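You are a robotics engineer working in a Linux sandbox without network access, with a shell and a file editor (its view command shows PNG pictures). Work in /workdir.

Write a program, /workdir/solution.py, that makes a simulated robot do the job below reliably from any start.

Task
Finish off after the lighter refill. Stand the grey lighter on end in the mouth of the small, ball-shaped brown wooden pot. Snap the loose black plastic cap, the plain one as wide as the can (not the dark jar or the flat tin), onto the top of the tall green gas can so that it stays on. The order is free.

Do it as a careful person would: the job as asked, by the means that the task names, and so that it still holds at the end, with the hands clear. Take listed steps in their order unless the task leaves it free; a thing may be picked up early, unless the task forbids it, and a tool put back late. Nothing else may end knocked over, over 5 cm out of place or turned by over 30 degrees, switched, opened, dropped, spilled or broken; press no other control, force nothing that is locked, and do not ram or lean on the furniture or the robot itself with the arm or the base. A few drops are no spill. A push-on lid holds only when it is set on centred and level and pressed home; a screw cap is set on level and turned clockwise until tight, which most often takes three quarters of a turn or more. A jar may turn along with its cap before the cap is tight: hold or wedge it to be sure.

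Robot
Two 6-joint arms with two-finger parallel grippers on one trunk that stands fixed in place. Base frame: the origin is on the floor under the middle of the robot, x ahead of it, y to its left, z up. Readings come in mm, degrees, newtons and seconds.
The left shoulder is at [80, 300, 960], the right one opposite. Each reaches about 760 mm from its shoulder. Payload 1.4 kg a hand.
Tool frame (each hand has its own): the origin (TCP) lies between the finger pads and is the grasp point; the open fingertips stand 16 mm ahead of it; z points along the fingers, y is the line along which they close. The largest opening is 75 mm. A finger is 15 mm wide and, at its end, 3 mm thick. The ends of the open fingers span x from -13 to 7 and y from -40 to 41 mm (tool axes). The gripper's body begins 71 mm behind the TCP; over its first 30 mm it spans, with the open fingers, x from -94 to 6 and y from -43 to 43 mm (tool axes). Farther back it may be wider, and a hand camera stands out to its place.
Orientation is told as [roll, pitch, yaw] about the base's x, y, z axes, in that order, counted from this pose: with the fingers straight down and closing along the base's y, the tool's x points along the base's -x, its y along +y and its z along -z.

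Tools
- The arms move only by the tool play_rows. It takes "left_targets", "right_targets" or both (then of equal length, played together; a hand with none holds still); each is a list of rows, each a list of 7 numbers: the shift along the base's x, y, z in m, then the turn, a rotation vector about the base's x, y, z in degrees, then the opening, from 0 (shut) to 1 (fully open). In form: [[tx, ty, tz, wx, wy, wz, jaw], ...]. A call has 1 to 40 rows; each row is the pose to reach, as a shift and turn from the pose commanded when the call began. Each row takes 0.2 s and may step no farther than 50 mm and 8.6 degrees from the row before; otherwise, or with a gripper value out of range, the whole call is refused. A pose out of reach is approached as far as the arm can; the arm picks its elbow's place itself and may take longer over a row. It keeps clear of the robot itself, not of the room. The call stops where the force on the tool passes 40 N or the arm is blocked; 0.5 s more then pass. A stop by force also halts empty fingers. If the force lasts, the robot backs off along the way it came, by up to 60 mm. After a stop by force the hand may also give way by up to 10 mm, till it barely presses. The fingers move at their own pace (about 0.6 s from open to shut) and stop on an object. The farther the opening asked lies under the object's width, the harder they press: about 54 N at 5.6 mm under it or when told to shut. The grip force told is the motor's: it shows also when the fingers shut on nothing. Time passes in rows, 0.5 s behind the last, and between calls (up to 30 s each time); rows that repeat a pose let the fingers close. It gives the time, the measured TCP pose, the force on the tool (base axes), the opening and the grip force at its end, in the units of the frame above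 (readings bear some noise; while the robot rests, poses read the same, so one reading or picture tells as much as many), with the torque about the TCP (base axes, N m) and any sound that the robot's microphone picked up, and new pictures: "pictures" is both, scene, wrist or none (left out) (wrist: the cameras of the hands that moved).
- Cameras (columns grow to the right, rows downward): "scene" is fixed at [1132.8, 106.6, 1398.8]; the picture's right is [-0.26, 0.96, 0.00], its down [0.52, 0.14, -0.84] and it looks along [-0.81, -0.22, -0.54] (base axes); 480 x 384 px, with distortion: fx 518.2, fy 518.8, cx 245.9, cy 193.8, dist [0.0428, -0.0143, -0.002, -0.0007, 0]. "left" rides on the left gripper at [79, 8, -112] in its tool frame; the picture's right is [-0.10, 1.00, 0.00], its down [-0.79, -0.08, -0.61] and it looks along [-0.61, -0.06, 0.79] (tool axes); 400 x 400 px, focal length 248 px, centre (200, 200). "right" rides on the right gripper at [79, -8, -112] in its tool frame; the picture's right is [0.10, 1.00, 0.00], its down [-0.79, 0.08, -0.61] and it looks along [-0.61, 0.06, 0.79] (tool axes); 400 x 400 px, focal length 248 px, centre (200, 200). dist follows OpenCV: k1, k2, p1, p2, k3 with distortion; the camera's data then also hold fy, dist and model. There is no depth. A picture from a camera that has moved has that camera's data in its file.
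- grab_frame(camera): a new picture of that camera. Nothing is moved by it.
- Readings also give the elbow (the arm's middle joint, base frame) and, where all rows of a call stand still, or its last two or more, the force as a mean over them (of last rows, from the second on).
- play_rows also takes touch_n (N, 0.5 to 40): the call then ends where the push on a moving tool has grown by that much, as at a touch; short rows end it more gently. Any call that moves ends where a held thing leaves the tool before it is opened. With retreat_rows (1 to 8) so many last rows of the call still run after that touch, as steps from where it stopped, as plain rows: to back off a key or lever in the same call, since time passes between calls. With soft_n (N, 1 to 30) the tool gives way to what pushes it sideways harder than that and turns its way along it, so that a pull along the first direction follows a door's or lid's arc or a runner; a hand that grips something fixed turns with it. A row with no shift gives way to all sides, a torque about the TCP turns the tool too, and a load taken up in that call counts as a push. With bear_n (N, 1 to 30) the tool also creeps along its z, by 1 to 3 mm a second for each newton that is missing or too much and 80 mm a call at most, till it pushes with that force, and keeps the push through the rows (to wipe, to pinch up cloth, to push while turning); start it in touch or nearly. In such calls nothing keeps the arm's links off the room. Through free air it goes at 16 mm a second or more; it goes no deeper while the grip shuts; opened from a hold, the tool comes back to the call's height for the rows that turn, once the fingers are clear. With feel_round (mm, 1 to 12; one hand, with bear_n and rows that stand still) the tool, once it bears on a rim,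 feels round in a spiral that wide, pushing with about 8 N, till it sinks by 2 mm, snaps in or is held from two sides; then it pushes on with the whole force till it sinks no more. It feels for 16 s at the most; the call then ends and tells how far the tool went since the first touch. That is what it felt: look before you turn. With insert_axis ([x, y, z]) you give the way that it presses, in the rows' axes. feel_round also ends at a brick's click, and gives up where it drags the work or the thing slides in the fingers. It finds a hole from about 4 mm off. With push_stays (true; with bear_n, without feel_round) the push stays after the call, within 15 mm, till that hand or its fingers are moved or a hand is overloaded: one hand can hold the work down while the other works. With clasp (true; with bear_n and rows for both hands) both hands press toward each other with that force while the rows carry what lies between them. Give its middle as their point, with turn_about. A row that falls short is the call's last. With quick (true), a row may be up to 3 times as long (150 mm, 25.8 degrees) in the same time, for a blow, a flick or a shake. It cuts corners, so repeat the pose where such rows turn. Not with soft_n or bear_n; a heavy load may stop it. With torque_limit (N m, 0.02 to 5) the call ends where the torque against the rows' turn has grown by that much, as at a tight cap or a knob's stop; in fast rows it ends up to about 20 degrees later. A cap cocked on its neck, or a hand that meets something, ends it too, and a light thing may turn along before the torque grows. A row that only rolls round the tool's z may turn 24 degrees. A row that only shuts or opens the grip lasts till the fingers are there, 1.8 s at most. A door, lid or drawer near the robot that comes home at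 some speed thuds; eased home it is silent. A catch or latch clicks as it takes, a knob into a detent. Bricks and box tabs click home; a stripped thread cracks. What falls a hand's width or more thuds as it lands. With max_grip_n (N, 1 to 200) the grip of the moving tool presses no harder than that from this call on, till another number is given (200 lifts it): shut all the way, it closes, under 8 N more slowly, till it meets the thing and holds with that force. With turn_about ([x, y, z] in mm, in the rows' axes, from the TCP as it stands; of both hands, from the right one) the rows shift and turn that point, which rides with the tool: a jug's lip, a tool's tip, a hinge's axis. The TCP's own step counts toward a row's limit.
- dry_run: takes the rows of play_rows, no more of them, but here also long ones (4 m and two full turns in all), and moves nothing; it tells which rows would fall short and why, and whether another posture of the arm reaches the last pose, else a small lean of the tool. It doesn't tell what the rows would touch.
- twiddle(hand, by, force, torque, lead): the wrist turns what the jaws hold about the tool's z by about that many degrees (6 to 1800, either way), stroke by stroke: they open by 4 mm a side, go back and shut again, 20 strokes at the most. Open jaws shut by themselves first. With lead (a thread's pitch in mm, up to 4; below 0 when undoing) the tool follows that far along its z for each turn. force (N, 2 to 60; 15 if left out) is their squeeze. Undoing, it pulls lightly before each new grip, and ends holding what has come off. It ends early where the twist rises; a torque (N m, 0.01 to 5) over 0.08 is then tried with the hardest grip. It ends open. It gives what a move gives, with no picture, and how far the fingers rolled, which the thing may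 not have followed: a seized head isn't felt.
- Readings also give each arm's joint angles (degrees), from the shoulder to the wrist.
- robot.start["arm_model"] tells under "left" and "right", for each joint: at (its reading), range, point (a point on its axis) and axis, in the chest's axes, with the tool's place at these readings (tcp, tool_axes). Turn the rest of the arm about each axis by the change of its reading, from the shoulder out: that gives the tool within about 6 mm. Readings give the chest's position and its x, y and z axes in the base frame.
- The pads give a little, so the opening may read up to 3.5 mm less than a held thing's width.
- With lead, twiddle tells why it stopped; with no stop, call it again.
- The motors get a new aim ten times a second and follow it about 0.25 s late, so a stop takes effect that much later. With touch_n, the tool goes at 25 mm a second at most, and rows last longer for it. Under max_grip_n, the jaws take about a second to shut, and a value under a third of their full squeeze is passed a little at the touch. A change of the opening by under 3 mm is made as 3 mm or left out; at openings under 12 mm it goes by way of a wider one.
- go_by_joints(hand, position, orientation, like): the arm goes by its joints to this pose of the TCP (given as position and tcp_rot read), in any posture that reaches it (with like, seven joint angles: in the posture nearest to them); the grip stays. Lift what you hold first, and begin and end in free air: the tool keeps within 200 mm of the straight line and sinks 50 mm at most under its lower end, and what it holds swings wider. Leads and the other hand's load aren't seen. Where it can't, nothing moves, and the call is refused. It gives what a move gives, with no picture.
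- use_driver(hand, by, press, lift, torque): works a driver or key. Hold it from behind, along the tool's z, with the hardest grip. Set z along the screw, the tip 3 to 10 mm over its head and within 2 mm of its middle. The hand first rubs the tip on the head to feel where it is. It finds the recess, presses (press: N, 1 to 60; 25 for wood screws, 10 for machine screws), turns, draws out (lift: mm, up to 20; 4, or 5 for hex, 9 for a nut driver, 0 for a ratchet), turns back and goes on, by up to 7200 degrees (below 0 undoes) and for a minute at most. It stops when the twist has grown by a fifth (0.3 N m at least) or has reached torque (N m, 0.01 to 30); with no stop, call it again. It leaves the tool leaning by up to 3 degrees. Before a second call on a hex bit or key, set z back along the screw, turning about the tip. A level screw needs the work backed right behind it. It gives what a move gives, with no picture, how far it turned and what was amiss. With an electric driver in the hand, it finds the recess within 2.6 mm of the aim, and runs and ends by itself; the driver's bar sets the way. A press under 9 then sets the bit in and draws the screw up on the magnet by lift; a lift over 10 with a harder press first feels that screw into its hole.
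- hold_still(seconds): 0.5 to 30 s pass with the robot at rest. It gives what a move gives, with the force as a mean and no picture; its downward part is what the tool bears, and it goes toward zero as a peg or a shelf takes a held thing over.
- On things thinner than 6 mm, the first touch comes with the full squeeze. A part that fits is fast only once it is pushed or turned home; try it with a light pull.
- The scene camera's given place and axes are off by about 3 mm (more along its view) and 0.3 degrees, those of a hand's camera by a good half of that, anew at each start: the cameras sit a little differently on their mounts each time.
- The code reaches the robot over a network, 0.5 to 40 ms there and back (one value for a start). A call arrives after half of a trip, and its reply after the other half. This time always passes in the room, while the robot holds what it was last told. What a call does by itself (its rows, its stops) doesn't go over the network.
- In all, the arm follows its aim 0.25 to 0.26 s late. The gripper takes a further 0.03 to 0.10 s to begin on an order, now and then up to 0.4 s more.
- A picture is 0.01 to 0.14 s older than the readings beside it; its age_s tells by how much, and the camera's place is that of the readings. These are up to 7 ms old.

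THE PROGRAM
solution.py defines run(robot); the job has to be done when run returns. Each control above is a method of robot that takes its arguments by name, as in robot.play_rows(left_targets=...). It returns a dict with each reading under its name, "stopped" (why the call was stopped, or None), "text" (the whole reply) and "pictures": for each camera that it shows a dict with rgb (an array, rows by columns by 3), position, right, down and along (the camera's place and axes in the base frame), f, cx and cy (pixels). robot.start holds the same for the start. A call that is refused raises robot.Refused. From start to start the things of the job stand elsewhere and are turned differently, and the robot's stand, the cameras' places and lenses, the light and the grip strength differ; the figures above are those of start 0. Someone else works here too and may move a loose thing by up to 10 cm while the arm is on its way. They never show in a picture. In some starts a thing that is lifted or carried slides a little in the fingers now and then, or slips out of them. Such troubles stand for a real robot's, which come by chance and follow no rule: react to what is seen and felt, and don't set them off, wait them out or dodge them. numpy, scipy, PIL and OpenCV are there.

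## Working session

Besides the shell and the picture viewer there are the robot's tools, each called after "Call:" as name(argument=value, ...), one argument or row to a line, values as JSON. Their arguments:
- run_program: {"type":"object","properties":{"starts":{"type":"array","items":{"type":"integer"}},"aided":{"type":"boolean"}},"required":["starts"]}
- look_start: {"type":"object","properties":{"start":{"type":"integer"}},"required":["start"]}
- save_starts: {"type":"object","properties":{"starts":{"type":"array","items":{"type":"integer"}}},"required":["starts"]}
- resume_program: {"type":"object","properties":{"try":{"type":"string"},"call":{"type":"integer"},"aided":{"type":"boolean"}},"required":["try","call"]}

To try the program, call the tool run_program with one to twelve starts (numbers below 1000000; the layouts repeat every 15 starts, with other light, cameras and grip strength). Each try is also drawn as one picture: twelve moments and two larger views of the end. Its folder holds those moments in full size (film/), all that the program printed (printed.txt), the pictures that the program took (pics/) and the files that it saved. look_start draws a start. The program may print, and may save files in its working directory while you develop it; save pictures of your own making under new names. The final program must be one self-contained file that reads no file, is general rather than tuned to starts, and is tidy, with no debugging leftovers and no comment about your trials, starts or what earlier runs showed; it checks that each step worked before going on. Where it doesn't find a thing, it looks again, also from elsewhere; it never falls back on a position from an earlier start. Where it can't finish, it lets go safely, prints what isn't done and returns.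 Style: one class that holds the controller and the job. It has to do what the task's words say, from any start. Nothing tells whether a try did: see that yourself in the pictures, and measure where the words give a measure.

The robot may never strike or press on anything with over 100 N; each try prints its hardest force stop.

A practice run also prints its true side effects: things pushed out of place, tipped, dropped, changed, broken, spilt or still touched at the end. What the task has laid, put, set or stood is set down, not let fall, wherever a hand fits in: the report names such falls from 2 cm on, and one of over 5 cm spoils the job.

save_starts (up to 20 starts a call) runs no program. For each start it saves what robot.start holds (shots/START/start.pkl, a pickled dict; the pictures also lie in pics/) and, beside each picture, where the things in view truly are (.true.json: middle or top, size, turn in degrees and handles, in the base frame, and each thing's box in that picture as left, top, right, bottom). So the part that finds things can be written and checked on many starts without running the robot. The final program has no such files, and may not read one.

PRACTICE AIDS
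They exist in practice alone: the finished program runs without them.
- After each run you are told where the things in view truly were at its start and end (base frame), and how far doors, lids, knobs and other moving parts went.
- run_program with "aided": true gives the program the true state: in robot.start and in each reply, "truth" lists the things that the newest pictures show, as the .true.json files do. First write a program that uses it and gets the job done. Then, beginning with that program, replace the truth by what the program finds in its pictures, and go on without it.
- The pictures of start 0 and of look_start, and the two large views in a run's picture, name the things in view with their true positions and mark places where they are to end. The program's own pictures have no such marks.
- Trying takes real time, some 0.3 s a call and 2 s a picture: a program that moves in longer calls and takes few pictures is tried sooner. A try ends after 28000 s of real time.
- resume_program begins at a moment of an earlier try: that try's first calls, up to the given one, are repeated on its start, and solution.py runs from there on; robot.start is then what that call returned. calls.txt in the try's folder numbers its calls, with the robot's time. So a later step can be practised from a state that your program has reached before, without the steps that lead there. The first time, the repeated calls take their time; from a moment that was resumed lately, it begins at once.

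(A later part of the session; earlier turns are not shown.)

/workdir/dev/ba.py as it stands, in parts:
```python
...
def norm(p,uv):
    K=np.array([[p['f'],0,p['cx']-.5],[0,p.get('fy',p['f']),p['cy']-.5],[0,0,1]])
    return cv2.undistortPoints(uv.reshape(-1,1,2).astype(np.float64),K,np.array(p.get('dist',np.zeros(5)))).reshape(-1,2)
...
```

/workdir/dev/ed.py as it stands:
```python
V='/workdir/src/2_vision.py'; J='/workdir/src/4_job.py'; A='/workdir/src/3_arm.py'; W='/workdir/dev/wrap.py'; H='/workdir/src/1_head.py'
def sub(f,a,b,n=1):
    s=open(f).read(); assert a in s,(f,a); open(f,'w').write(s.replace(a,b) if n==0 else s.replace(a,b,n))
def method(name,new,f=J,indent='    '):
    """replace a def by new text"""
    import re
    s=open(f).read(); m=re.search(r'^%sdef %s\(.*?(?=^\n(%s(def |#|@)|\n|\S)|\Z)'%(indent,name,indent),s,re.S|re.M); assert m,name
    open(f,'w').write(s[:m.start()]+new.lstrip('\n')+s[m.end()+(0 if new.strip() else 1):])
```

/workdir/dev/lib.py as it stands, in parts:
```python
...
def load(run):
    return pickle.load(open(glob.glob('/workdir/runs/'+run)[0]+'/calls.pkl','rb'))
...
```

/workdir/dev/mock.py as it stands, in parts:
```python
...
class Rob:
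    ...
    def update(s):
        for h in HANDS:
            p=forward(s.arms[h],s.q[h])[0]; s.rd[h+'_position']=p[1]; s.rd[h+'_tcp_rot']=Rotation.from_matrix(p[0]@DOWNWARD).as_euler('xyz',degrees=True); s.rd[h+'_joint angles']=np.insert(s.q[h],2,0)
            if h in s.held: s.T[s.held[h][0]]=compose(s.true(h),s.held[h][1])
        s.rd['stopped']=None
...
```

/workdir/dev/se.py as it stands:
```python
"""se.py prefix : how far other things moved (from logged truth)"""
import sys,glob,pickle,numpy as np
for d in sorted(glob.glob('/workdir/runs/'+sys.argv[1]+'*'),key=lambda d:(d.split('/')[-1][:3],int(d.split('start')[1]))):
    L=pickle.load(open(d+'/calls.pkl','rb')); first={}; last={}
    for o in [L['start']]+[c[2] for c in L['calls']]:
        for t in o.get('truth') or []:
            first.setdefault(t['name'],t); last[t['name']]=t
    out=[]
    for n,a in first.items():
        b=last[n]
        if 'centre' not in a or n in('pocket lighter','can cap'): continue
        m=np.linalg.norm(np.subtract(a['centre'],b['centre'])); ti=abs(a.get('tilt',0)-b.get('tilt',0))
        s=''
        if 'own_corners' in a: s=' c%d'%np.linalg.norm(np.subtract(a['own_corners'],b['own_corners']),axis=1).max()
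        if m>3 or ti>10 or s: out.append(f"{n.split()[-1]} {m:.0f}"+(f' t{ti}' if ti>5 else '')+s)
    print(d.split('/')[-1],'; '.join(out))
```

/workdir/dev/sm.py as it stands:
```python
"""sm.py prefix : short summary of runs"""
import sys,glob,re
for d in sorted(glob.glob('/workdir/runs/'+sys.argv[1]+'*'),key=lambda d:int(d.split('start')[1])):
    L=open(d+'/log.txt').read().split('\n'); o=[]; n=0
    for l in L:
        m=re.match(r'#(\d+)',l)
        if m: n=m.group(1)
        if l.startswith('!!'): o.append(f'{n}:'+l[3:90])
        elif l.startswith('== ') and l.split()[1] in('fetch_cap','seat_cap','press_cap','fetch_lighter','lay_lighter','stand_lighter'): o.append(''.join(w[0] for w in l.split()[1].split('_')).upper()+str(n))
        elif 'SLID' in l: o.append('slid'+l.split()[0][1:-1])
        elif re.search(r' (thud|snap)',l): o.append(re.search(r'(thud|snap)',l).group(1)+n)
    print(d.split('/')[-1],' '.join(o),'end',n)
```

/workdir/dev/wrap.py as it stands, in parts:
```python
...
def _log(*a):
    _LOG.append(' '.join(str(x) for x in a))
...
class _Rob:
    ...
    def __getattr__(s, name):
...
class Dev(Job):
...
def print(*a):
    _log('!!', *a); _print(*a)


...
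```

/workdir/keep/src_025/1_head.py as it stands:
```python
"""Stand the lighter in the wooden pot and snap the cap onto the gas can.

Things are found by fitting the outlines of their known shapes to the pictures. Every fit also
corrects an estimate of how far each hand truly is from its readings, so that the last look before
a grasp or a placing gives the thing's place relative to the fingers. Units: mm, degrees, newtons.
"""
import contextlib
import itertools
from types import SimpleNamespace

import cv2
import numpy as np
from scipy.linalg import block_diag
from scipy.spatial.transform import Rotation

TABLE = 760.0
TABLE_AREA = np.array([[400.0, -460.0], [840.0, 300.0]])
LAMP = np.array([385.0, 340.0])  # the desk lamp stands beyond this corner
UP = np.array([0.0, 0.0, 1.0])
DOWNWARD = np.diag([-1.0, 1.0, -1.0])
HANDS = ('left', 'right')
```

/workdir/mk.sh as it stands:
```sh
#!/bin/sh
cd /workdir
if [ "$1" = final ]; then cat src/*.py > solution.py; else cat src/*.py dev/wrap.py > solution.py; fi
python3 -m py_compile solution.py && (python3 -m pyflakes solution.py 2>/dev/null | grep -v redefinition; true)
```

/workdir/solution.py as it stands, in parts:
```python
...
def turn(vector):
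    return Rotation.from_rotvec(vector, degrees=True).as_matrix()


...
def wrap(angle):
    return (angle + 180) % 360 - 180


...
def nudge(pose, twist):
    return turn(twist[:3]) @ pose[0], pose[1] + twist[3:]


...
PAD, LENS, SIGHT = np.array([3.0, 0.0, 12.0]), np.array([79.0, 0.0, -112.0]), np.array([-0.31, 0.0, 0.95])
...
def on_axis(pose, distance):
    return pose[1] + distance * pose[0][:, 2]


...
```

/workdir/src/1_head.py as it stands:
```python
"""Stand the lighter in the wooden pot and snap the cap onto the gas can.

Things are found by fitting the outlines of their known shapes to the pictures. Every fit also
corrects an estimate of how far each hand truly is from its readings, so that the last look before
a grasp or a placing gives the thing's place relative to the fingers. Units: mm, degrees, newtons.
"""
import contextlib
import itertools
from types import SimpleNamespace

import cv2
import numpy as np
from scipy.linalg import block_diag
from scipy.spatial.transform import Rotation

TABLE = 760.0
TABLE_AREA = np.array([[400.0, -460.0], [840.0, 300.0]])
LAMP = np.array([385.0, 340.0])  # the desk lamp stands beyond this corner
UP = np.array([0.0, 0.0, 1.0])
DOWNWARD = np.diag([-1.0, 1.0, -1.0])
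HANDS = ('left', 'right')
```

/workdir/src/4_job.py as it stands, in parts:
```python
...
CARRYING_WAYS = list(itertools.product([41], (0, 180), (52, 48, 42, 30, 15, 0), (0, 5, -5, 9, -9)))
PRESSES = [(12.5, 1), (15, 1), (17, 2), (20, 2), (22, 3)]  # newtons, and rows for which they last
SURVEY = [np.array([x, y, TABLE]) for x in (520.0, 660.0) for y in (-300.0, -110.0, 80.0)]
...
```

Call:
run_program(
  starts=[101,202,303,404,505,606],
)

```text
start 101: the program ran to its end; ended at 162 s after 105 calls; force stops 0; side effects: none; picture: runs/027_start101/film.png
truly, at the start (base frame, mm): pocket lighter middle [478.0, 45.0, 768.0], turned -85.0 degrees; small wooden pot middle [546.0, -257.0, 784.0], turned 24.0 degrees; butane can middle [499.0, 113.0, 857.0], turned -75.0 degrees; square file middle [433.0, 267.0, 763.0], turned -65.0 degrees; mechanical pencil middle [499.0, 219.0, 764.0], turned -48.0 degrees; steel micro spatula middle [465.0, 155.0, 762.0], turned 6.0 degrees; stubby screwdriver middle [562.0, 221.0, 770.0], turned 14.0 degrees; ballpoint pen middle [566.0, 215.0, 765.0], turned -94.0 degrees; clipper lever middle [604.0, 291.0, 767.0], turned to -0.0 degrees (shut 0.0, open 360.0); nail clipper middle [605.0, 293.0, 765.0], turned -109.0 degrees; brass spacer middle [618.0, 331.0, 764.0], turned 16.0 degrees; thick filling nozzle middle [450.0, 78.0, 767.0], turned 0.0 degrees; chewing gum pack middle [617.0, 234.0, 764.0], turned -39.0 degrees; splitter lead middle [580.0, 142.0, 764.0]; splitter lead middle [588.0, 138.0, 764.0]; smoked box lid middle [682.0, 311.0, 863.0], turned to -0.0 degrees (shut 0.0, open 110.0)
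truly, at the end (base frame, mm): pocket lighter middle [547.0, -256.0, 804.0], turned -81.0 degrees; small wooden pot middle [546.0, -257.0, 784.0], turned 24.0 degrees; butane can middle [499.0, 113.0, 857.0], turned -75.0 degrees; can cap middle [499.0, 112.0, 959.0], turned 11.0 degrees; square file middle [433.0, 267.0, 763.0], turned -65.0 degrees; spark wheel middle [547.0, -258.0, 843.0], turned to 0.0 degrees (shut 0.0, open 360.0); mechanical pencil middle [499.0, 219.0, 764.0], turned -48.0 degrees; stubby screwdriver middle [562.0, 221.0, 770.0], turned 14.0 degrees; ballpoint pen middle [566.0, 215.0, 765.0], turned -94.0 degrees; clipper lever middle [604.0, 291.0, 767.0], turned to -0.0 degrees (shut 0.0, open 360.0); nail clipper middle [605.0, 293.0, 765.0], turned -109.0 degrees; splitter lead middle [580.0, 142.0, 764.0]; splitter socket middle [552.0, 97.0, 765.0], turned 82.0 degrees; paper tissue strip middle [480.0, 26.0, 761.0], its own corners [[427.0, -143.0, 760.0], [523.0, -143.0, 760.0], [545.0, 195.0, 771.0], [441.0, 179.0, 763.0]], 100% lying open; chewing gum pack middle [617.0, 234.0, 764.0], turned -39.0 degrees; splitter lead middle [588.0, 138.0, 764.0]
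truly, parts that move: clipper lever turns from 0 (shut) to 360 (open) degrees: -0 at the start, -0 to -0 on the way, -0 at the end; smoked box lid turns from 0 (shut) to 110 (open) degrees: -0 at the start, -0 to -0 on the way, -0 at the end; gas lever slides from 0 (shut) to 3 (open) mm: -0 at the start, -0 to -0 on the way, -0 at the end; spark wheel turns from 0 (shut) to 360 (open) degrees: 0 at the start, 0 to 0 on the way, 0 at the end; torch button slides from 0 (shut) to 2 (open) mm: -0 at the start, -0 to -0 on the way, -0 at the end; valve stem slides from 0 (shut) to 2 (open) mm: -0 at the start, -0 to -0 on the way, -0 at the end
t 162.0 calls 105 pics 44 cpu 24

start 202: the program ran to its end; ended at 154 s after 95 calls; force stops 0; side effects: none; picture: runs/027_start202/film.png
truly, at the start (base frame, mm): pocket lighter middle [478.0, 45.0, 768.0], turned -85.0 degrees; small wooden pot middle [647.0, -277.0, 784.0], turned -46.0 degrees; butane can middle [499.0, 113.0, 857.0], turned -75.0 degrees; square file middle [433.0, 267.0, 763.0], turned -65.0 degrees; mechanical pencil middle [499.0, 219.0, 764.0], turned -48.0 degrees; steel micro spatula middle [465.0, 155.0, 762.0], turned 6.0 degrees; stubby screwdriver middle [562.0, 221.0, 770.0], turned 14.0 degrees; ballpoint pen middle [566.0, 215.0, 765.0], turned -94.0 degrees; clipper lever middle [604.0, 291.0, 767.0], turned to -0.0 degrees (shut 0.0, open 360.0); nail clipper middle [605.0, 293.0, 765.0], turned -109.0 degrees; brass spacer middle [618.0, 331.0, 764.0], turned 16.0 degrees; thick filling nozzle middle [450.0, 78.0, 767.0], turned 0.0 degrees; chewing gum pack middle [617.0, 234.0, 764.0], turned -39.0 degrees; splitter lead middle [580.0, 142.0, 764.0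]; splitter lead middle [588.0, 138.0, 764.0]; splitter socket middle [552.0, 97.0, 765.0], turned 82.0 degrees
truly, at the end (base frame, mm): pocket lighter middle [649.0, -275.0, 804.0], turned -79.0 degrees; small wooden pot middle [647.0, -277.0, 784.0], turned -46.0 degrees; butane can middle [498.0, 113.0, 857.0], turned -75.0 degrees; can cap middle [498.0, 113.0, 959.0], turned 11.0 degrees; square file middle [433.0, 267.0, 763.0], turned -65.0 degrees; mechanical pencil middle [499.0, 219.0, 764.0], turned -48.0 degrees; stubby screwdriver middle [562.0, 221.0, 770.0], turned 14.0 degrees; ballpoint pen middle [566.0, 215.0, 765.0], turned -94.0 degrees; clipper lever middle [604.0, 291.0, 767.0], turned to -0.0 degrees (shut 0.0, open 360.0); splitter lead middle [580.0, 142.0, 764.0]; splitter socket middle [552.0, 97.0, 765.0], turned 82.0 degrees; nail clipper middle [605.0, 293.0, 765.0], turned -109.0 degrees; spark wheel middle [649.0, -278.0, 843.0], turned to 0.0 degrees (shut 0.0, open 360.0); paper tissue strip middle [482.0, 25.0, 761.0], its own corners [[433.0, -145.0, 760.0], [528.0, -143.0, 760.0], [545.0, 194.0, 771.0], [441.0, 178.0, 763.0]], 100% lying open; splitter lead middle [588.0, 138.0, 764.0]; chewing gum pack middle [617.0, 234.0, 764.0], turned -39.0 degrees
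truly, parts that move: clipper lever turns from 0 (shut) to 360 (open) degrees: -0 at the start, -0 to -0 on the way, -0 at the end; valve stem slides from 0 (shut) to 2 (open) mm: -0 at the start, -0 to -0 on the way, -0 at the end; gas lever slides from 0 (shut) to 3 (open) mm: -0 at the start, -0 to -0 on the way, -0 at the end; spark wheel turns from 0 (shut) to 360 (open) degrees: 0 at the start, 0 to 0 on the way, 0 at the end; torch button slides from 0 (shut) to 2 (open) mm: -0 at the start, -0 to -0 on the way, -0 at the end
t 153.9 calls 95 pics 40 cpu 22

start 303: the program ran to its end; ended at 155 s after 95 calls; force stops 0; side effects: none; picture: runs/027_start303/film.png
truly, at the start (base frame, mm): pocket lighter middle [478.0, 45.0, 768.0], turned -85.0 degrees; small wooden pot middle [635.0, -175.0, 784.0], turned -178.0 degrees; butane can middle [499.0, 113.0, 857.0], turned -75.0 degrees; square file middle [433.0, 267.0, 763.0], turned -65.0 degrees; mechanical pencil middle [499.0, 219.0, 764.0], turned -48.0 degrees; steel micro spatula middle [465.0, 155.0, 762.0], turned 6.0 degrees; stubby screwdriver middle [562.0, 221.0, 770.0], turned 14.0 degrees; ballpoint pen middle [566.0, 215.0, 765.0], turned -94.0 degrees; clipper lever middle [604.0, 291.0, 767.0], turned to -0.0 degrees (shut 0.0, open 360.0); nail clipper middle [605.0, 293.0, 765.0], turned -109.0 degrees; brass spacer middle [618.0, 331.0, 764.0], turned 16.0 degrees; chewing gum pack middle [617.0, 234.0, 764.0], turned -39.0 degrees; thick filling nozzle middle [450.0, 78.0, 767.0], turned 0.0 degrees; splitter lead middle [580.0, 142.0, 764.0]; splitter lead middle [588.0, 138.0, 764.0]; smoked box lid middle [682.0, 311.0, 863.0], turned to -0.0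 degrees (shut 0.0, open 110.0)
truly, at the end (base frame, mm): pocket lighter middle [635.0, -174.0, 804.0], turned -75.0 degrees; small wooden pot middle [635.0, -175.0, 784.0], turned -178.0 degrees; butane can middle [499.0, 110.0, 857.0], turned -76.0 degrees; can cap middle [497.0, 110.0, 959.0], turned 8.0 degrees; mechanical pencil middle [499.0, 219.0, 764.0], turned -48.0 degrees; stubby screwdriver middle [562.0, 221.0, 770.0], turned 14.0 degrees; ballpoint pen middle [566.0, 215.0, 765.0], turned -94.0 degrees; clipper lever middle [604.0, 291.0, 767.0], turned to -0.0 degrees (shut 0.0, open 360.0); splitter lead middle [580.0, 142.0, 764.0]; splitter socket middle [552.0, 97.0, 765.0], turned 82.0 degrees; paper tissue strip middle [481.0, 26.0, 762.0], its own corners [[425.0, -140.0, 760.0], [520.0, -142.0, 760.0], [554.0, 179.0, 767.0], [450.0, 180.0, 768.0]], 100% lying open; nail clipper middle [605.0, 293.0, 765.0], turned -109.0 degrees; splitter lead middle [588.0, 138.0, 764.0]; chewing gum pack middle [617.0, 234.0, 764.0], turned -39.0 degrees; splitter socket middle [565.0, 95.0, 765.0], turned 88.0 degrees; thin gold ring middle [583.0, 118.0, 762.0], turned 19.0 degrees
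truly, parts that move: clipper lever turns from 0 (shut) to 360 (open) degrees: -0 at the start, -0 to -0 on the way, -0 at the end; smoked box lid turns from 0 (shut) to 110 (open) degrees: -0 at the start, -0 to -0 on the way, -0 at the end; gas lever slides from 0 (shut) to 3 (open) mm: -0 at the start, -0 to -0 on the way, -0 at the end; torch button slides from 0 (shut) to 2 (open) mm: -0 at the start, -0 to -0 on the way, -0 at the end; spark wheel turns from 0 (shut) to 360 (open) degrees: 0 at the start, 0 to 0 on the way, 0 at the end; valve stem slides from 0 (shut) to 2 (open) mm: -0 at the start, -0 to -0 on the way, -0 at the end
t 154.7 calls 95 pics 40 cpu 22

start 404: the program ran to its end; ended at 177 s after 119 calls; force stops 0; side effects: none; picture: runs/027_start404/film.png
truly, at the start (base frame, mm): pocket lighter middle [478.0, -5.0, 768.0], turned -85.0 degrees; small wooden pot middle [590.0, -236.0, 784.0], turned -103.0 degrees; butane can middle [499.0, 63.0, 857.0], turned -75.0 degrees; square file middle [433.0, 217.0, 763.0], turned -65.0 degrees; mechanical pencil middle [499.0, 169.0, 764.0], turned -48.0 degrees; steel micro spatula middle [465.0, 105.0, 762.0], turned 6.0 degrees; push pin middle [488.0, -47.0, 765.0], turned 76.0 degrees; stubby screwdriver middle [562.0, 171.0, 770.0], turned 14.0 degrees; can cap middle [600.0, -100.0, 778.0], turned 0.0 degrees; ballpoint pen middle [566.0, 165.0, 765.0], turned -94.0 degrees; paper tissue strip middle [480.0, -24.0, 761.0], its own corners [[427.0, -193.0, 760.0], [523.0, -193.0, 760.0], [545.0, 145.0, 771.0], [441.0, 129.0, 763.0]], 100% lying open; clipper lever middle [604.0, 241.0, 767.0], turned to -0.0 degrees (shut 0.0, open 360.0); nail clipper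 middle [605.0, 243.0, 765.0], turned -109.0 degrees; brass spacer middle [618.0, 281.0, 764.0], turned 16.0 degrees; spark wheel middle [517.0, -4.0, 768.0], turned to 0.0 degrees (shut 0.0, open 360.0); chewing gum pack middle [617.0, 184.0, 764.0], turned -39.0 degrees
truly, at the end (base frame, mm): pocket lighter middle [590.0, -237.0, 804.0], turned -82.0 degrees; small wooden pot middle [590.0, -236.0, 784.0], turned -103.0 degrees; butane can middle [500.0, 62.0, 857.0], turned -75.0 degrees; square file middle [433.0, 217.0, 763.0], turned -65.0 degrees; can cap middle [500.0, 62.0, 959.0], turned -15.0 degrees; mechanical pencil middle [499.0, 169.0, 764.0], turned -48.0 degrees; spark wheel middle [591.0, -239.0, 843.0], turned to 0.0 degrees (shut 0.0, open 360.0); gas lever middle [592.0, -246.0, 838.0], slid to -0.0 (shut 0.0, open 3.0); stubby screwdriver middle [562.0, 171.0, 770.0], turned 14.0 degrees; ballpoint pen middle [566.0, 165.0, 765.0], turned -94.0 degrees; thick filling nozzle middle [451.0, 28.0, 767.0], turned -1.0 degrees; clipper lever middle [604.0, 241.0, 767.0], turned to -0.0 degrees (shut 0.0, open 360.0); nail clipper middle [605.0, 243.0, 765.0], turned -109.0 degrees; push pin middle [488.0, -46.0, 765.0], turned 76.0 degrees; chewing gum pack middle [617.0, 184.0, 764.0], turned -39.0 degrees; paper tissue strip middle [480.0, -24.0, 761.0], its own corners [[427.0, -193.0, 760.0], [523.0, -193.0, 760.0], [546.0, 145.0, 771.0], [441.0, 129.0, 763.0]], 100% lying open
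truly, parts that move: clipper lever turns from 0 (shut) to 360 (open) degrees: -0 at the start, -0 to -0 on the way, -0 at the end; spark wheel turns from 0 (shut) to 360 (open) degrees: 0 at the start, 0 to 0 on the way, 0 at the end; torch button slides from 0 (shut) to 2 (open) mm: -0 at the start, -0 to -0 on the way, -0 at the end; valve stem slides from 0 (shut) to 2 (open) mm: -0 at the start, -0 to -0 on the way, -0 at the end; gas lever slides from 0 (shut) to 3 (open) mm: -0 at the start, -0 to -0 on the way, -0 at the end; smoked box lid turns from 0 (shut) to 110 (open) degrees: -0 at the start, -0 to -0 on the way, -0 at the end
t 177.4 calls 119 pics 52 cpu 31

start 505: the program ran to its end; ended at 158 s after 100 calls; force stops 0; side effects: none; picture: runs/027_start505/film.png
truly, at the start (base frame, mm): pocket lighter middle [478.0, 95.0, 768.0], turned -85.0 degrees; small wooden pot middle [570.0, -241.0, 784.0], turned -122.0 degrees; butane can middle [499.0, 163.0, 857.0], turned -75.0 degrees; square file middle [433.0, 317.0, 763.0], turned -65.0 degrees; mechanical pencil middle [499.0, 269.0, 764.0], turned -48.0 degrees; steel micro spatula middle [465.0, 205.0, 762.0], turned 6.0 degrees; stubby screwdriver middle [562.0, 271.0, 770.0], turned 14.0 degrees; ballpoint pen middle [566.0, 265.0, 765.0], turned -94.0 degrees; thick filling nozzle middle [450.0, 128.0, 767.0], turned 0.0 degrees; clipper lever middle [604.0, 341.0, 767.0], turned to -0.0 degrees (shut 0.0, open 360.0); splitter lead middle [580.0, 192.0, 764.0]; nail clipper middle [605.0, 343.0, 765.0], turned -109.0 degrees; splitter socket middle [552.0, 147.0, 765.0], turned 82.0 degrees; chewing gum pack middle [617.0, 284.0, 764.0], turned -39.0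 degrees; splitter lead middle [588.0, 188.0, 764.0]; splitter socket middle [565.0, 145.0, 765.0], turned 88.0 degrees
truly, at the end (base frame, mm): pocket lighter middle [571.0, -242.0, 804.0], turned -80.0 degrees; small wooden pot middle [570.0, -241.0, 784.0], turned -122.0 degrees; butane can middle [499.0, 163.0, 857.0], turned -75.0 degrees; can cap middle [499.0, 163.0, 959.0], turned 12.0 degrees; square file middle [433.0, 317.0, 763.0], turned -65.0 degrees; stubby screwdriver middle [562.0, 271.0, 770.0], turned 14.0 degrees; ballpoint pen middle [566.0, 265.0, 765.0], turned -94.0 degrees; paper tissue strip middle [481.0, 79.0, 762.0], its own corners [[429.0, -88.0, 760.0], [525.0, -86.0, 760.0], [545.0, 245.0, 771.0], [441.0, 229.0, 763.0]], 100% lying open; splitter socket middle [552.0, 147.0, 765.0], turned 82.0 degrees; push pin middle [489.0, 60.0, 765.0], turned 70.0 degrees; splitter lead middle [580.0, 192.0, 764.0]; splitter socket middle [565.0, 145.0, 765.0], turned 88.0 degrees; splitter lead middle [588.0, 188.0, 764.0]; thin gold ring middle [583.0, 168.0, 762.0], turned 19.0 degrees; clipper lever middle [604.0, 341.0, 767.0], turned to -0.0 degrees (shut 0.0, open 360.0); chewing gum pack middle [617.0, 284.0, 764.0], turned -39.0 degrees
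truly, parts that move: clipper lever turns from 0 (shut) to 360 (open) degrees: -0 at the start, -0 to -0 on the way, -0 at the end; gas lever slides from 0 (shut) to 3 (open) mm: -0 at the start, -0 to -0 on the way, -0 at the end; spark wheel turns from 0 (shut) to 360 (open) degrees: 0 at the start, 0 to 0 on the way, 0 at the end; torch button slides from 0 (shut) to 2 (open) mm: -0 at the start, -0 to -0 on the way, -0 at the end; valve stem slides from 0 (shut) to 2 (open) mm: -0 at the start, -0 to -0 on the way, -0 at the end
t 158.2 calls 100 pics 41 cpu 21

start 606: the program ran to its end; ended at 147 s after 92 calls; force stops 0; side effects: none; picture: runs/027_start606/film.png
truly, at the start (base frame, mm): pocket lighter middle [478.0, 45.0, 768.0], turned -85.0 degrees; small wooden pot middle [681.0, -198.0, 784.0], turned 80.0 degrees; butane can middle [499.0, 113.0, 857.0], turned -75.0 degrees; square file middle [433.0, 267.0, 763.0], turned -65.0 degrees; mechanical pencil middle [499.0, 219.0, 764.0], turned -48.0 degrees; steel micro spatula middle [465.0, 155.0, 762.0], turned 6.0 degrees; stubby screwdriver middle [562.0, 221.0, 770.0], turned 14.0 degrees; ballpoint pen middle [566.0, 215.0, 765.0], turned -94.0 degrees; clipper lever middle [604.0, 291.0, 767.0], turned to -0.0 degrees (shut 0.0, open 360.0); nail clipper middle [605.0, 293.0, 765.0], turned -109.0 degrees; brass spacer middle [618.0, 331.0, 764.0], turned 16.0 degrees; thick filling nozzle middle [450.0, 78.0, 767.0], turned 0.0 degrees; chewing gum pack middle [617.0, 234.0, 764.0], turned -39.0 degrees; splitter lead middle [580.0, 142.0, 764.0]; splitter lead middle [588.0, 138.0, 764.0]; splitter socket middle [552.0, 97.0, 765.0], turned 82.0 degrees
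truly, at the end (base frame, mm): pocket lighter middle [682.0, -200.0, 804.0], turned -78.0 degrees; small wooden pot middle [681.0, -198.0, 784.0], turned 80.0 degrees; butane can middle [497.0, 115.0, 857.0], turned -75.0 degrees; can cap middle [496.0, 116.0, 959.0], turned 10.0 degrees; square file middle [433.0, 267.0, 763.0], turned -65.0 degrees; mechanical pencil middle [499.0, 219.0, 764.0], turned -48.0 degrees; stubby screwdriver middle [562.0, 221.0, 770.0], turned 14.0 degrees; thick filling nozzle middle [458.0, 76.0, 768.0], turned -11.0 degrees; ballpoint pen middle [566.0, 215.0, 765.0], turned -94.0 degrees; clipper lever middle [604.0, 291.0, 767.0], turned to -0.0 degrees (shut 0.0, open 360.0); splitter lead middle [580.0, 142.0, 764.0]; splitter socket middle [552.0, 97.0, 765.0], turned 82.0 degrees; nail clipper middle [605.0, 293.0, 765.0], turned -109.0 degrees; paper tissue strip middle [484.0, 21.0, 762.0], its own corners [[427.0, -144.0, 760.0], [522.0, -147.0, 760.0], [553.0, 182.0, 768.0], [451.0, 171.0, 776.0]], 100% lying open; splitter lead middle [588.0, 138.0, 764.0]; chewing gum pack middle [617.0, 234.0, 764.0], turned -39.0 degrees
truly, parts that move: clipper lever turns from 0 (shut) to 360 (open) degrees: -0 at the start, -0 to -0 on the way, -0 at the end; valve stem slides from 0 (shut) to 2 (open) mm: -0 at the start, -0 to -0 on the way, -0 at the end; gas lever slides from 0 (shut) to 3 (open) mm: -0 at the start, -0 to -0 on the way, -0 at the end; spark wheel turns from 0 (shut) to 360 (open) degrees: 0 at the start, 0 to 0 on the way, 0 at the end; torch button slides from 0 (shut) to 2 (open) mm: -0 at the start, -0 to -0 on the way, -0 at the end; ring box lid turns from 0 (shut) to 100 (open) degrees: -0 at the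 start, -0 to -0 on the way, -0 at the end; upper ear cup turns from 0 (shut) to 60 (open) degrees: -0 at the start, -0 to -0 on the way, -0 at the end
t 147.3 calls 92 pics 39 cpu 20
```

```bash
cd /workdir && cp -r src keep/src_027 && python3 dev/sm.py 027 && python3 dev/se.py 027; grep -n "quick" runs/027_*/log.txt | cut -c1-200
```

```text
027_start101 FL0 LL17 FL24 SL37 slid41 FC55 slid69 SC68 PC81 snap100 end 104
027_start202 FL0 LL17 FL24 SL37 FC52 slid65 SC64 PC77 snap90 end 94
027_start303 FL0 LL19 FL25 SL38 FC53 SC65 PC79 snap90 end 94
027_start404 FL0 LL25 FL31 SL46 slid49 FC61 slid76 SC75 slid79 PC97 snap114 end 118
027_start505 FL0 LL17 FL24 SL41 slid45 FC57 SC70 slid74 PC86 snap95 end 99
027_start606 FL0 LL17 FL23 SL38 slid43 FC50 SC62 PC78 snap87 end 91
027_start101 
027_start202 
027_start303 
027_start404 
027_start505 
027_start606 
runs/027_start101/log.txt:149:#90 t=146.2 play_rows left n=5 {'quick': True} [500.0, 109.3, 1007.5] [-2.2, -23.3, -22.0] w 0.0 F [-0.8, 1.1, -0.5]   | miss [0.7, -3.2, -1.2]
runs/027_start101/log.txt:160:#100 t=154.3 play_rows left n=5 {'quick': True} [499.3, 117.1, 1004.9] [-2.3, -23.4, -21.4] w 0.0 F [-4.2, 1.3, -1.8]  snap | miss [-0.8, 1.6, -3.1]
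runs/027_start202/log.txt:141:#86 t=142.3 play_rows left n=5 {'quick': True} [500.0, 112.7, 1006.8] [1.0, -24.9, -25.7] w 0.0 F [-3.3, 2.1, -2.6]   | miss [0.6, 0.3, -6.0]
runs/027_start202/log.txt:146:#90 t=145.8 play_rows left n=5 {'quick': True} [497.9, 113.6, 1008.1] [1.1, -25.0, -25.7] w 0.0 F [-3.6, 2.4, -1.4]  snap | miss [-2.1, 1.0, -4.0]
runs/027_start303/log.txt:148:#90 t=146.8 play_rows left n=5 {'quick': True} [499.4, 111.1, 1014.6] [-0.3, -23.8, -22.4] w 0.0 F [-3.7, 0.9, -2.2]  snap | miss [-0.4, -0.1, -1.5]
runs/027_start404/log.txt:177:#108 t=164.5 play_rows left n=5 {'quick': True} [500.0, 55.4, 1013.6] [1.7, -28.4, -31.7] w 0.0 F [-8.5, 3.8, -5.2]   | miss [0.6, 1.3, -4.6]
runs/027_start404/log.txt:184:#114 t=169.2 play_rows left n=5 {'quick': True} [501.6, 55.8, 1020.5] [1.0, -29.1, -31.5] w 0.0 F [-5.2, 2.7, -2.8]  snap | miss [2.4, 1.0, 2.9]
runs/027_start505/log.txt:154:#95 t=150.8 play_rows left n=5 {'quick': True} [499.8, 163.2, 1004.9] [-2.8, -20.8, -14.1] w 0.0 F [1.8, -1.9, -0.6]  snap | miss [-0.2, -1.7, -4.0]
runs/027_start606/log.txt:144:#87 t=139.4 play_rows left n=5 {'quick': True} [501.2, 108.9, 1015.7] [-1.8, -24.0, -20.9] w 0.0 F [-6.1, 1.8, -3.6]  snap | miss [0.9, 0.1, -0.6]
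```

View /workdir/runs/027_start404/film.png

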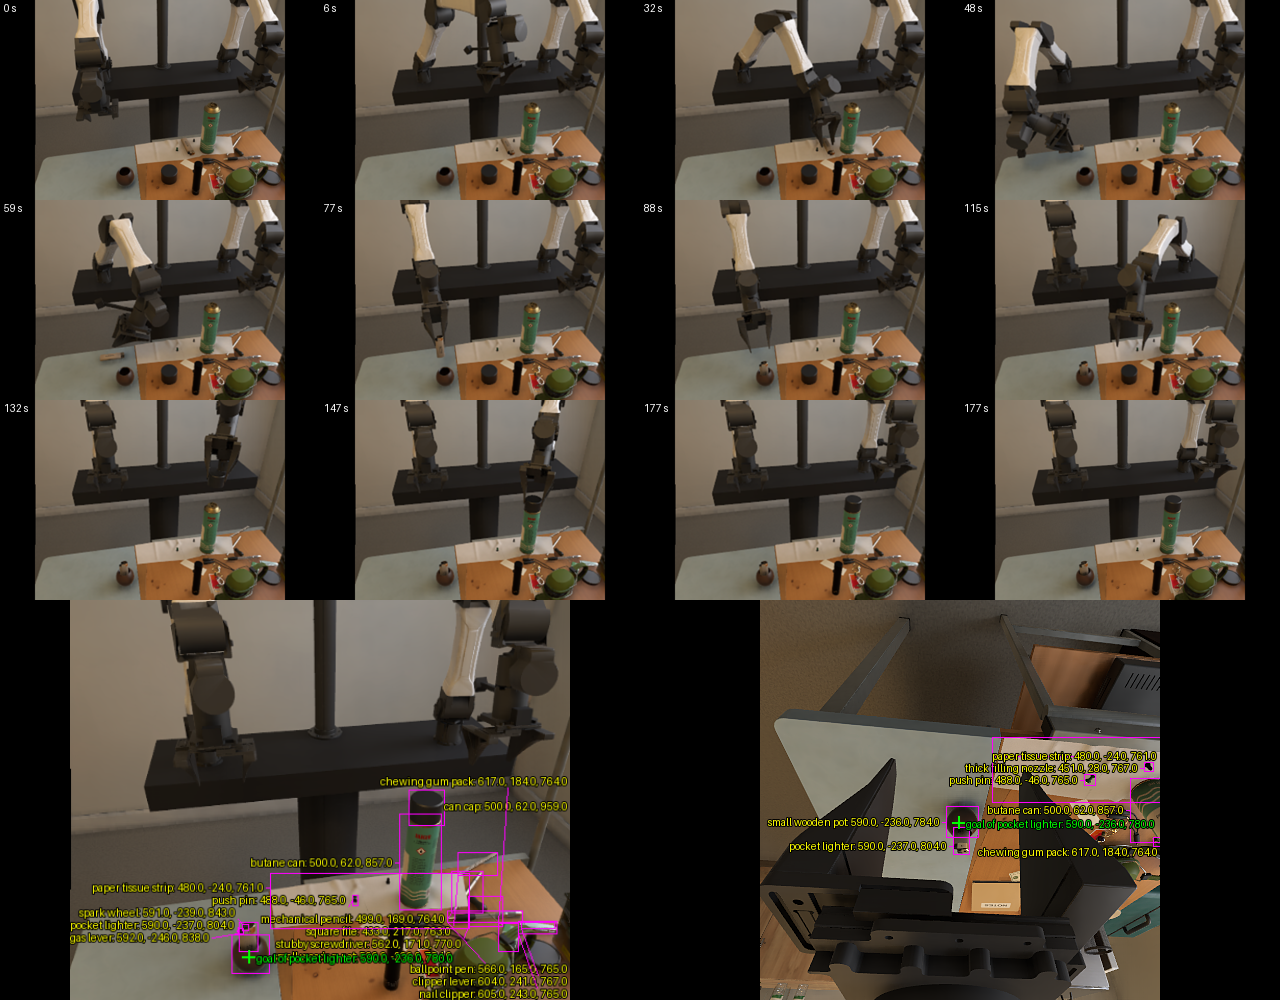

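```bash
cd /workdir && python3 - <<'E'
import sys; sys.path.insert(0,'dev')
from ed import *
sub(J,"PRESSES = [(12.5, 1), (15, 1), (17, 2), (20, 2), (22, 3)]","PRESSES = [(15, 1), (17, 1), (19, 2), (21, 2), (23, 3)]")
E
cat dev/lib.py; sed -n 1,75p runs/027_start202/log.txt | cut -c1-170 | grep -v "track\|grip l" ; grep -h "stopped\|leaves\|left the" runs/*/log.txt | cut -c1-330 | sed 's/.*F \[[^]]*\]//' | sort | uniq -c | sort -rn | head
```

```text
import pickle,glob,sys,numpy as np
for f in sorted(glob.glob('/workdir/src/*.py')): exec(compile(open(f).read(),f,'exec'))
np.set_printoptions(precision=2,suppress=True,linewidth=200)
def load(run):
    return pickle.load(open(glob.glob('/workdir/runs/'+run)[0]+'/calls.pkl','rb'))
def rpose(o,hand):
    return Rotation.from_euler('xyz',o[hand+'_tcp_rot'],degrees=True).as_matrix()@DOWNWARD,np.array(o[hand+'_position'],float)
def frames(L):
    """(n, camera, picture, reading, truth)"""
    rd=L['start']; out=[]
    for i,(n,k,o) in enumerate(L['calls']):
        if n=='grab_frame': out.append((i+1,k['camera'],o['pictures'][k['camera']],rd,{t['name']:t for t in o.get('truth') or []}))
        else: rd=o
    return out
def toolviews(L):
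    """views with camera in the tool frame"""
    mount={h:((np.eye(3),np.zeros(3)),.5) for h in HANDS}; V={}
    for n,cam,p,rd,tr in frames(L):
        if cam=='scene': continue
        w=rd[cam+'_grip_width']; v=make_view(p,cam,w); told=compose(invert(rpose(rd,cam)),v.camera)
        if w>73 and mount[cam][1]<.9:
            f=measure_mount(p,told,w)
            if f.match>mount[cam][1]: mount[cam]=(invert(f.pose),f.match)
        v.camera=compose(mount[cam][0],told); v.w=w; v.rd=rd; v.tr=tr; V[n]=v
    return V
   [1 scene] search can ok merit 0.84 m 0.84 sh 1.00 sur 0.5 tw [23.4, -11.7, -1.2] at [497.8, 116.0, 869.0]
   [1 scene] search cap ok merit 0.97 m 0.97 sh 1.00 sur 0.1 tw [-0.2, -0.4, -0.7] at [601.0, -46.6, 778.5]
   [1 scene] search pot ok merit 0.88 m 0.88 sh 1.00 sur 1.0 tw [-39.8, -6.6, -14.3] at [646.6, -272.4, 785.0]
   [1 scene] search torch ok merit 0.94 m 0.94 sh 1.00 sur 1.4 tw [33.4, -10.3, 24.8] at [665.7, 19.6, 818.4]
== fetch_lighter []
== find ['lighter']
== overlook ['right']
#2 t=6.0 play_rows right n=22  [402.0, -10.6, 993.3] [0.4, -17.5, 40.0] w 74.9 F [-1.4, -2.7, -1.8]   | miss [-3.4, 1.3, -1.8]
   [3 right] search lighter ok merit 0.83 m 0.83 sh 1.00 sur 0.1 tw [0.0, 0.1, 0.5] at [480.7, 46.9, 767.3] hd 5.9
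== seek_spots []
== overlook ['right']
#4 t=13.1 play_rows right n=19  [432.9, -276.7, 996.8] [-0.7, -12.3, 2.8] w 74.9 F [4.4, -0.3, 2.2]   | miss [3.1, -1.0, 1.0]
== take ['right', 'lighter']
#6 t=19.8 play_rows right n=24  [444.2, 43.3, 844.0] [-1.2, -52.1, 6.1] w 74.9 F [0.7, 0.6, 3.4]   | miss [-2.4, 1.6, 0.5]
#7 t=21.1 play_rows right n=3 {'max_grip_n': 200} [444.6, 43.0, 844.0] [-1.2, -52.1, 6.1] w 38.1 F [-0.7, -0.4, 1.5]   | miss [0.7, -0.5, 0.9]
#9 t=23.0 play_rows right n=5  [471.8, 45.8, 802.4] [0.3, -52.1, 4.0] w 38.1 F [-2.8, -4.0, 0.6]   | miss [-1.4, -1.9, -2.1]
#11 t=24.6 play_rows right n=3  [473.5, 47.2, 782.8] [0.4, -52.0, 3.9] w 38.1 F [-3.7, -3.3, 1.5]   | miss [-0.6, 0.3, -1.1]
== settle ['right']
#14 t=26.2 play_rows right n=2  [474.8, 48.1, 780.0] [1.1, -52.3, 3.4] w 38.1 F [-1.0, -0.3, 1.9]   | miss [1.2, 0.5, 0.6]
#16 t=28.7 play_rows right n=3 {'max_grip_n': 20} [474.3, 47.6, 778.6] [1.0, -52.2, 3.4] w 23.8 F [0.1, -0.9, 1.7]   | miss [-0.4, -0.4, -1.3]
#17 t=30.0 play_rows right n=4  [474.7, 48.4, 806.0] [1.3, -52.4, 3.3] w 23.8 F [-1.1, -1.0, -2.1]   | miss [0.3, 0.7, -2.8]
== lay_lighter ['right']
== set_down ['right']
#19 t=37.1 play_rows right n=31  [480.5, -267.4, 833.0] [3.1, -51.1, 88.8] w 23.8 F [-0.1, 0.9, 1.1]   | miss [-0.3, -1.0, 2.0]
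#20 t=38.5 play_rows right n=2  [478.2, -264.8, 808.5] [3.4, -51.1, 88.6] w 23.8 F [0.9, -0.6, 2.1]   | miss [-1.4, 1.3, -1.6]
#22 t=41.3 play_rows right n=8  [477.1, -267.4, 773.2] [2.5, -50.9, 89.3] w 23.8 F [-2.4, 0.2, 2.0]   | miss [1.4, -0.8, 2.4]
== release ['right']
#23 t=42.6 play_rows right n=3 {'max_grip_n': 200} [475.0, -266.6, 772.6] [3.0, -51.1, 88.8] w 43.8 F [1.9, -1.8, 1.9]   | miss [-1.2, 0.7, -0.3]
#24 t=44.6 play_rows right n=7  [474.5, -281.6, 825.2] [3.5, -51.1, 88.3] w 43.8 F [-0.4, -0.4, -1.8]   | miss [-1.6, -0.2, -2.9]
== fetch_lighter []
== find ['lighter']
== take ['right', 'lighter']
#26 t=49.6 play_rows right n=20  [479.8, -241.5, 847.8] [-0.3, 25.4, 91.9] w 43.8 F [0.3, -0.2, 1.1]   | miss [0.7, 1.6, 1.5]
#27 t=51.0 play_rows right n=3 {'max_grip_n': 200} [478.7, -242.5, 845.0] [0.0, 25.7, 91.7] w 37.8 F [0.2, 0.2, 2.1]   | miss [-1.0, -0.8, -3.0]
#29 t=52.5 play_rows right n=4  [478.9, -242.9, 806.8] [-0.5, 25.4, 90.9] w 37.8 F [0.3, 0.1, 1.3]   | miss [-0.1, -0.7, -0.2]
#31 t=53.9 play_rows right n=3  [478.2, -243.6, 783.5] [-0.5, 25.5, 90.8] w 37.8 F [0.6, -0.1, 0.6]   | miss [-1.4, 0.3, -3.2]
== settle ['right']
#34 t=55.3 play_rows right n=2  [478.3, -243.3, 781.3] [-0.5, 25.4, 90.9] w 37.8 F [-3.5, -0.7, 1.9]   | miss [-0.6, -1.2, -0.7]
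#36 t=57.8 play_rows right n=3 {'max_grip_n': 20} [478.8, -243.3, 780.6] [-0.7, 25.2, 90.8] w 24.1 F [-2.8, -0.4, 2.0]   | miss [0.0, 0.3, -0.7]
#37 t=59.1 play_rows right n=4  [477.1, -243.9, 806.9] [-0.1, 25.1, 90.9] w 24.1 F [-0.6, -1.3, -1.8]   | miss [-1.5, -0.6, -4.0]
== stand_lighter ['right']
== find ['pot']
#39 t=65.5 play_rows right n=27  [579.9, -278.1, 878.2] [1.4, -65.7, -0.2] w 24.1 F [-1.8, -0.4, 2.1]   | miss [0.3, 0.1, -2.0]
#41 t=67.7 play_rows right n=7  [636.6, -278.0, 875.8] [1.6, -65.6, -0.5] w 24.1 F [-4.1, 0.2, 0.3]   | miss [-0.8, -0.3, -0.9]
== settle ['right']
#43 t=68.9 play_rows right n=2  [639.0, -277.7, 878.1] [1.7, -66.5, -0.2] w 24.1 F [-2.8, 0.6, 2.1]   | miss [1.1, -0.2, -0.0]
#45 t=70.8 play_rows right n=5  [637.5, -275.5, 836.5] [0.6, -66.1, 0.8] w 24.1 F [0.6, 0.1, 2.0]   | miss [-1.3, 1.7, -3.0]
== settle ['right']
      1 !! Setback: the left arm was stopped: stopped in row 2 (left hand): the force on the tool passed its limit at 40 N (the readings are from after the stop); the commanded pose is now the measured one.
      1  stopped in row 2 (left hand): the force on the tool passed its limit at 40 N (the readings are from after the stop); the commanded pose is now the measured one snap
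```

```bash
cd /workdir && grep -n "^PRESSES" src/4_job.py && grep -n "touch = " src/4_job.py && ls shots && python3 - <<'E'
import pickle
for s in range(15):
    d=pickle.load(open(f'/workdir/shots/{s}/start.pkl','rb'))
    print(s,d['pictures']['scene']['position'],end='; ')
print(d.keys())
E
```

```text
18:PRESSES = [(15, 1), (17, 1), (19, 2), (21, 2), (23, 3)]  # newtons, and rows for which they last
570:            touch = joints + 0.4 * (bent - joints)
0
1
10
11
12
13
14
2
3
4
5
6
7
8
9
0 [1132.8  106.6 1398.8]; 1 [ 850.2 -382.4 1592.4]; 2 [1383.4  -42.4 1647. ]; 3 [1088.1  -15.5 1407.5]; 4 [ 811.1 -638.4 1809.2]; 5 [ 789.9 -457.9 1559.3]; 6 [ 277.3 -628.1 1922.6]; 7 [ 692.3 -510.6 1611.1]; 8 [ 613.4 -573.8 1546.2]; 9 [ 980.  -722.  1631.9]; 10 [ 897.1  -39.8 1622.2]; 11 [ 638.1 -551.6 1528.3]; 12 [ 492.7 -480.1 1607.8]; 13 [ 212.2  381.7 1624.6]; 14 [ 103.4  384.2 1611.3]; dict_keys(['stopped', 'text', 't', 'left_position', 'left_tcp_rot', 'left_force', 'left_wrist_torque', 'left_grip_width', 'left_grip_force', 'left_joint angles', 'left_elbow', 'right_position', 'right_tcp_rot', 'right_force', 'right_wrist_torque', 'right_grip_width', 'right_grip_force', 'right_joint angles', 'right_elbow', 'chest position', 'chest axes', 'pictures', 'arm_model'])
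```

```bash
cd /workdir && cat > dev/fault.py <<'E'


# ---- dev fault injection (aided runs only). _FAULTS is put in front by mkf.py
_STAGE = dict(name=None, seen={}, n=0)
def _stage(name):
    g = getattr(Dev, name)
    def f(s, *a, **k):
        _STAGE['seen'][name] = _STAGE['seen'].get(name, 0) + 1
        _STAGE.update(name=name + str(_STAGE['seen'][name]), n=0)
        return g(s, *a, **k)
    setattr(Dev, name, f)
for _n in 'fetch_cap seat_cap press_cap fetch_lighter lay_lighter stand_lighter'.split(): _stage(_n)
_JOB = [None]
_init = Dev.__init__
def _init2(s, robot):
    _JOB[0] = s; _init(s, robot)
    key = np.array(robot.start['pictures']['scene']['position'])
    s.faults = list(min(_FAULTS, key=lambda f: np.linalg.norm(key - f[0]))[1])
Dev.__init__ = _init2
def _play(s, **k):
    play = _Rob.__getattr__(s, 'play_rows'); job = _JOB[0]
    h = 'left' if 'left_targets' in k else 'right'; key = h + '_targets'; rows = k[key]; arm = job.arms[h]
    if arm.load or not _STAGE['name'] or not _STAGE['name'].startswith('fetch') or any(f[0] == 'shift' for f in job.faults): _STAGE['n'] += 1
    for f in list(job.faults):
        if f[1] == _STAGE['name'] and f[2] == _STAGE['n']:
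            job.faults.remove(f); _log('!! FAULT', f)
            if f[0] == 'drop':
                o = play(**{key: rows[:max(1, int(len(rows) * f[3]))]})
                play(**{key: [[0] * 6 + [min(1, (o[h + '_grip_width'] + 10) / 75)]] * 3})
                o = dict(play(**{key: [[0] * 7] * 2})); o['stopped'] = 'the held thing left the tool'
                return o
            if f[0] == 'slide':
                m = on_axis(arm.seat, 0); R = turn([0, f[3][0], 0])
                arm.grip = arm.seat = R @ arm.seat[0], PAD + R @ (m - PAD) + [f[3][1], 0, f[3][2]]
            if f[0] == 'shift':
                job.places[f[3]] = nudge(job.places[f[3]], np.r_[0, 0, f[4][2], f[4][0], f[4][1], 0])
    return play(**k)
_Rob.play_rows = _play
E
cat > dev/mkf.py <<'E'
"""mkf.py "{start: [fault, ...]}" : build solution.py with injected faults"""
import sys,pickle,glob
F=eval(sys.argv[1]); T=[(pickle.load(open(f'/workdir/shots/{s}/start.pkl','rb'))['pictures']['scene']['position'].tolist(),F.get(s,[])) for s in range(15)]
open('/workdir/solution.py','w').write(''.join(open(f).read() for f in sorted(glob.glob('/workdir/src/*.py')))+open('/workdir/dev/wrap.py').read()+f'\n_FAULTS={T}\n'+open('/workdir/dev/fault.py').read())
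E
python3 dev/mkf.py "{1:[('drop','fetch_lighter1',1,1.0),('drop','fetch_cap1',1,1.0)], 2:[('drop','lay_lighter1',1,0.45),('drop','seat_cap1',1,0.2)], 3:[('drop','stand_lighter1',1,0.7),('drop','seat_cap1',1,0.6)], 4:[('shift','stand_lighter1',1,'pot',(50,-70,0)),('shift','fetch_cap1',2,'cap',(-40,-70,0))], 5:[('slide','stand_lighter1',1,(10,3,-4)),('slide','seat_cap1',1,(8,2,-3))], 6:[('drop','stand_lighter1',2,1.0),('drop','seat_cap1',2,1.0)]}" && python3 -m py_compile solution.py
```

```text
(no output)
```

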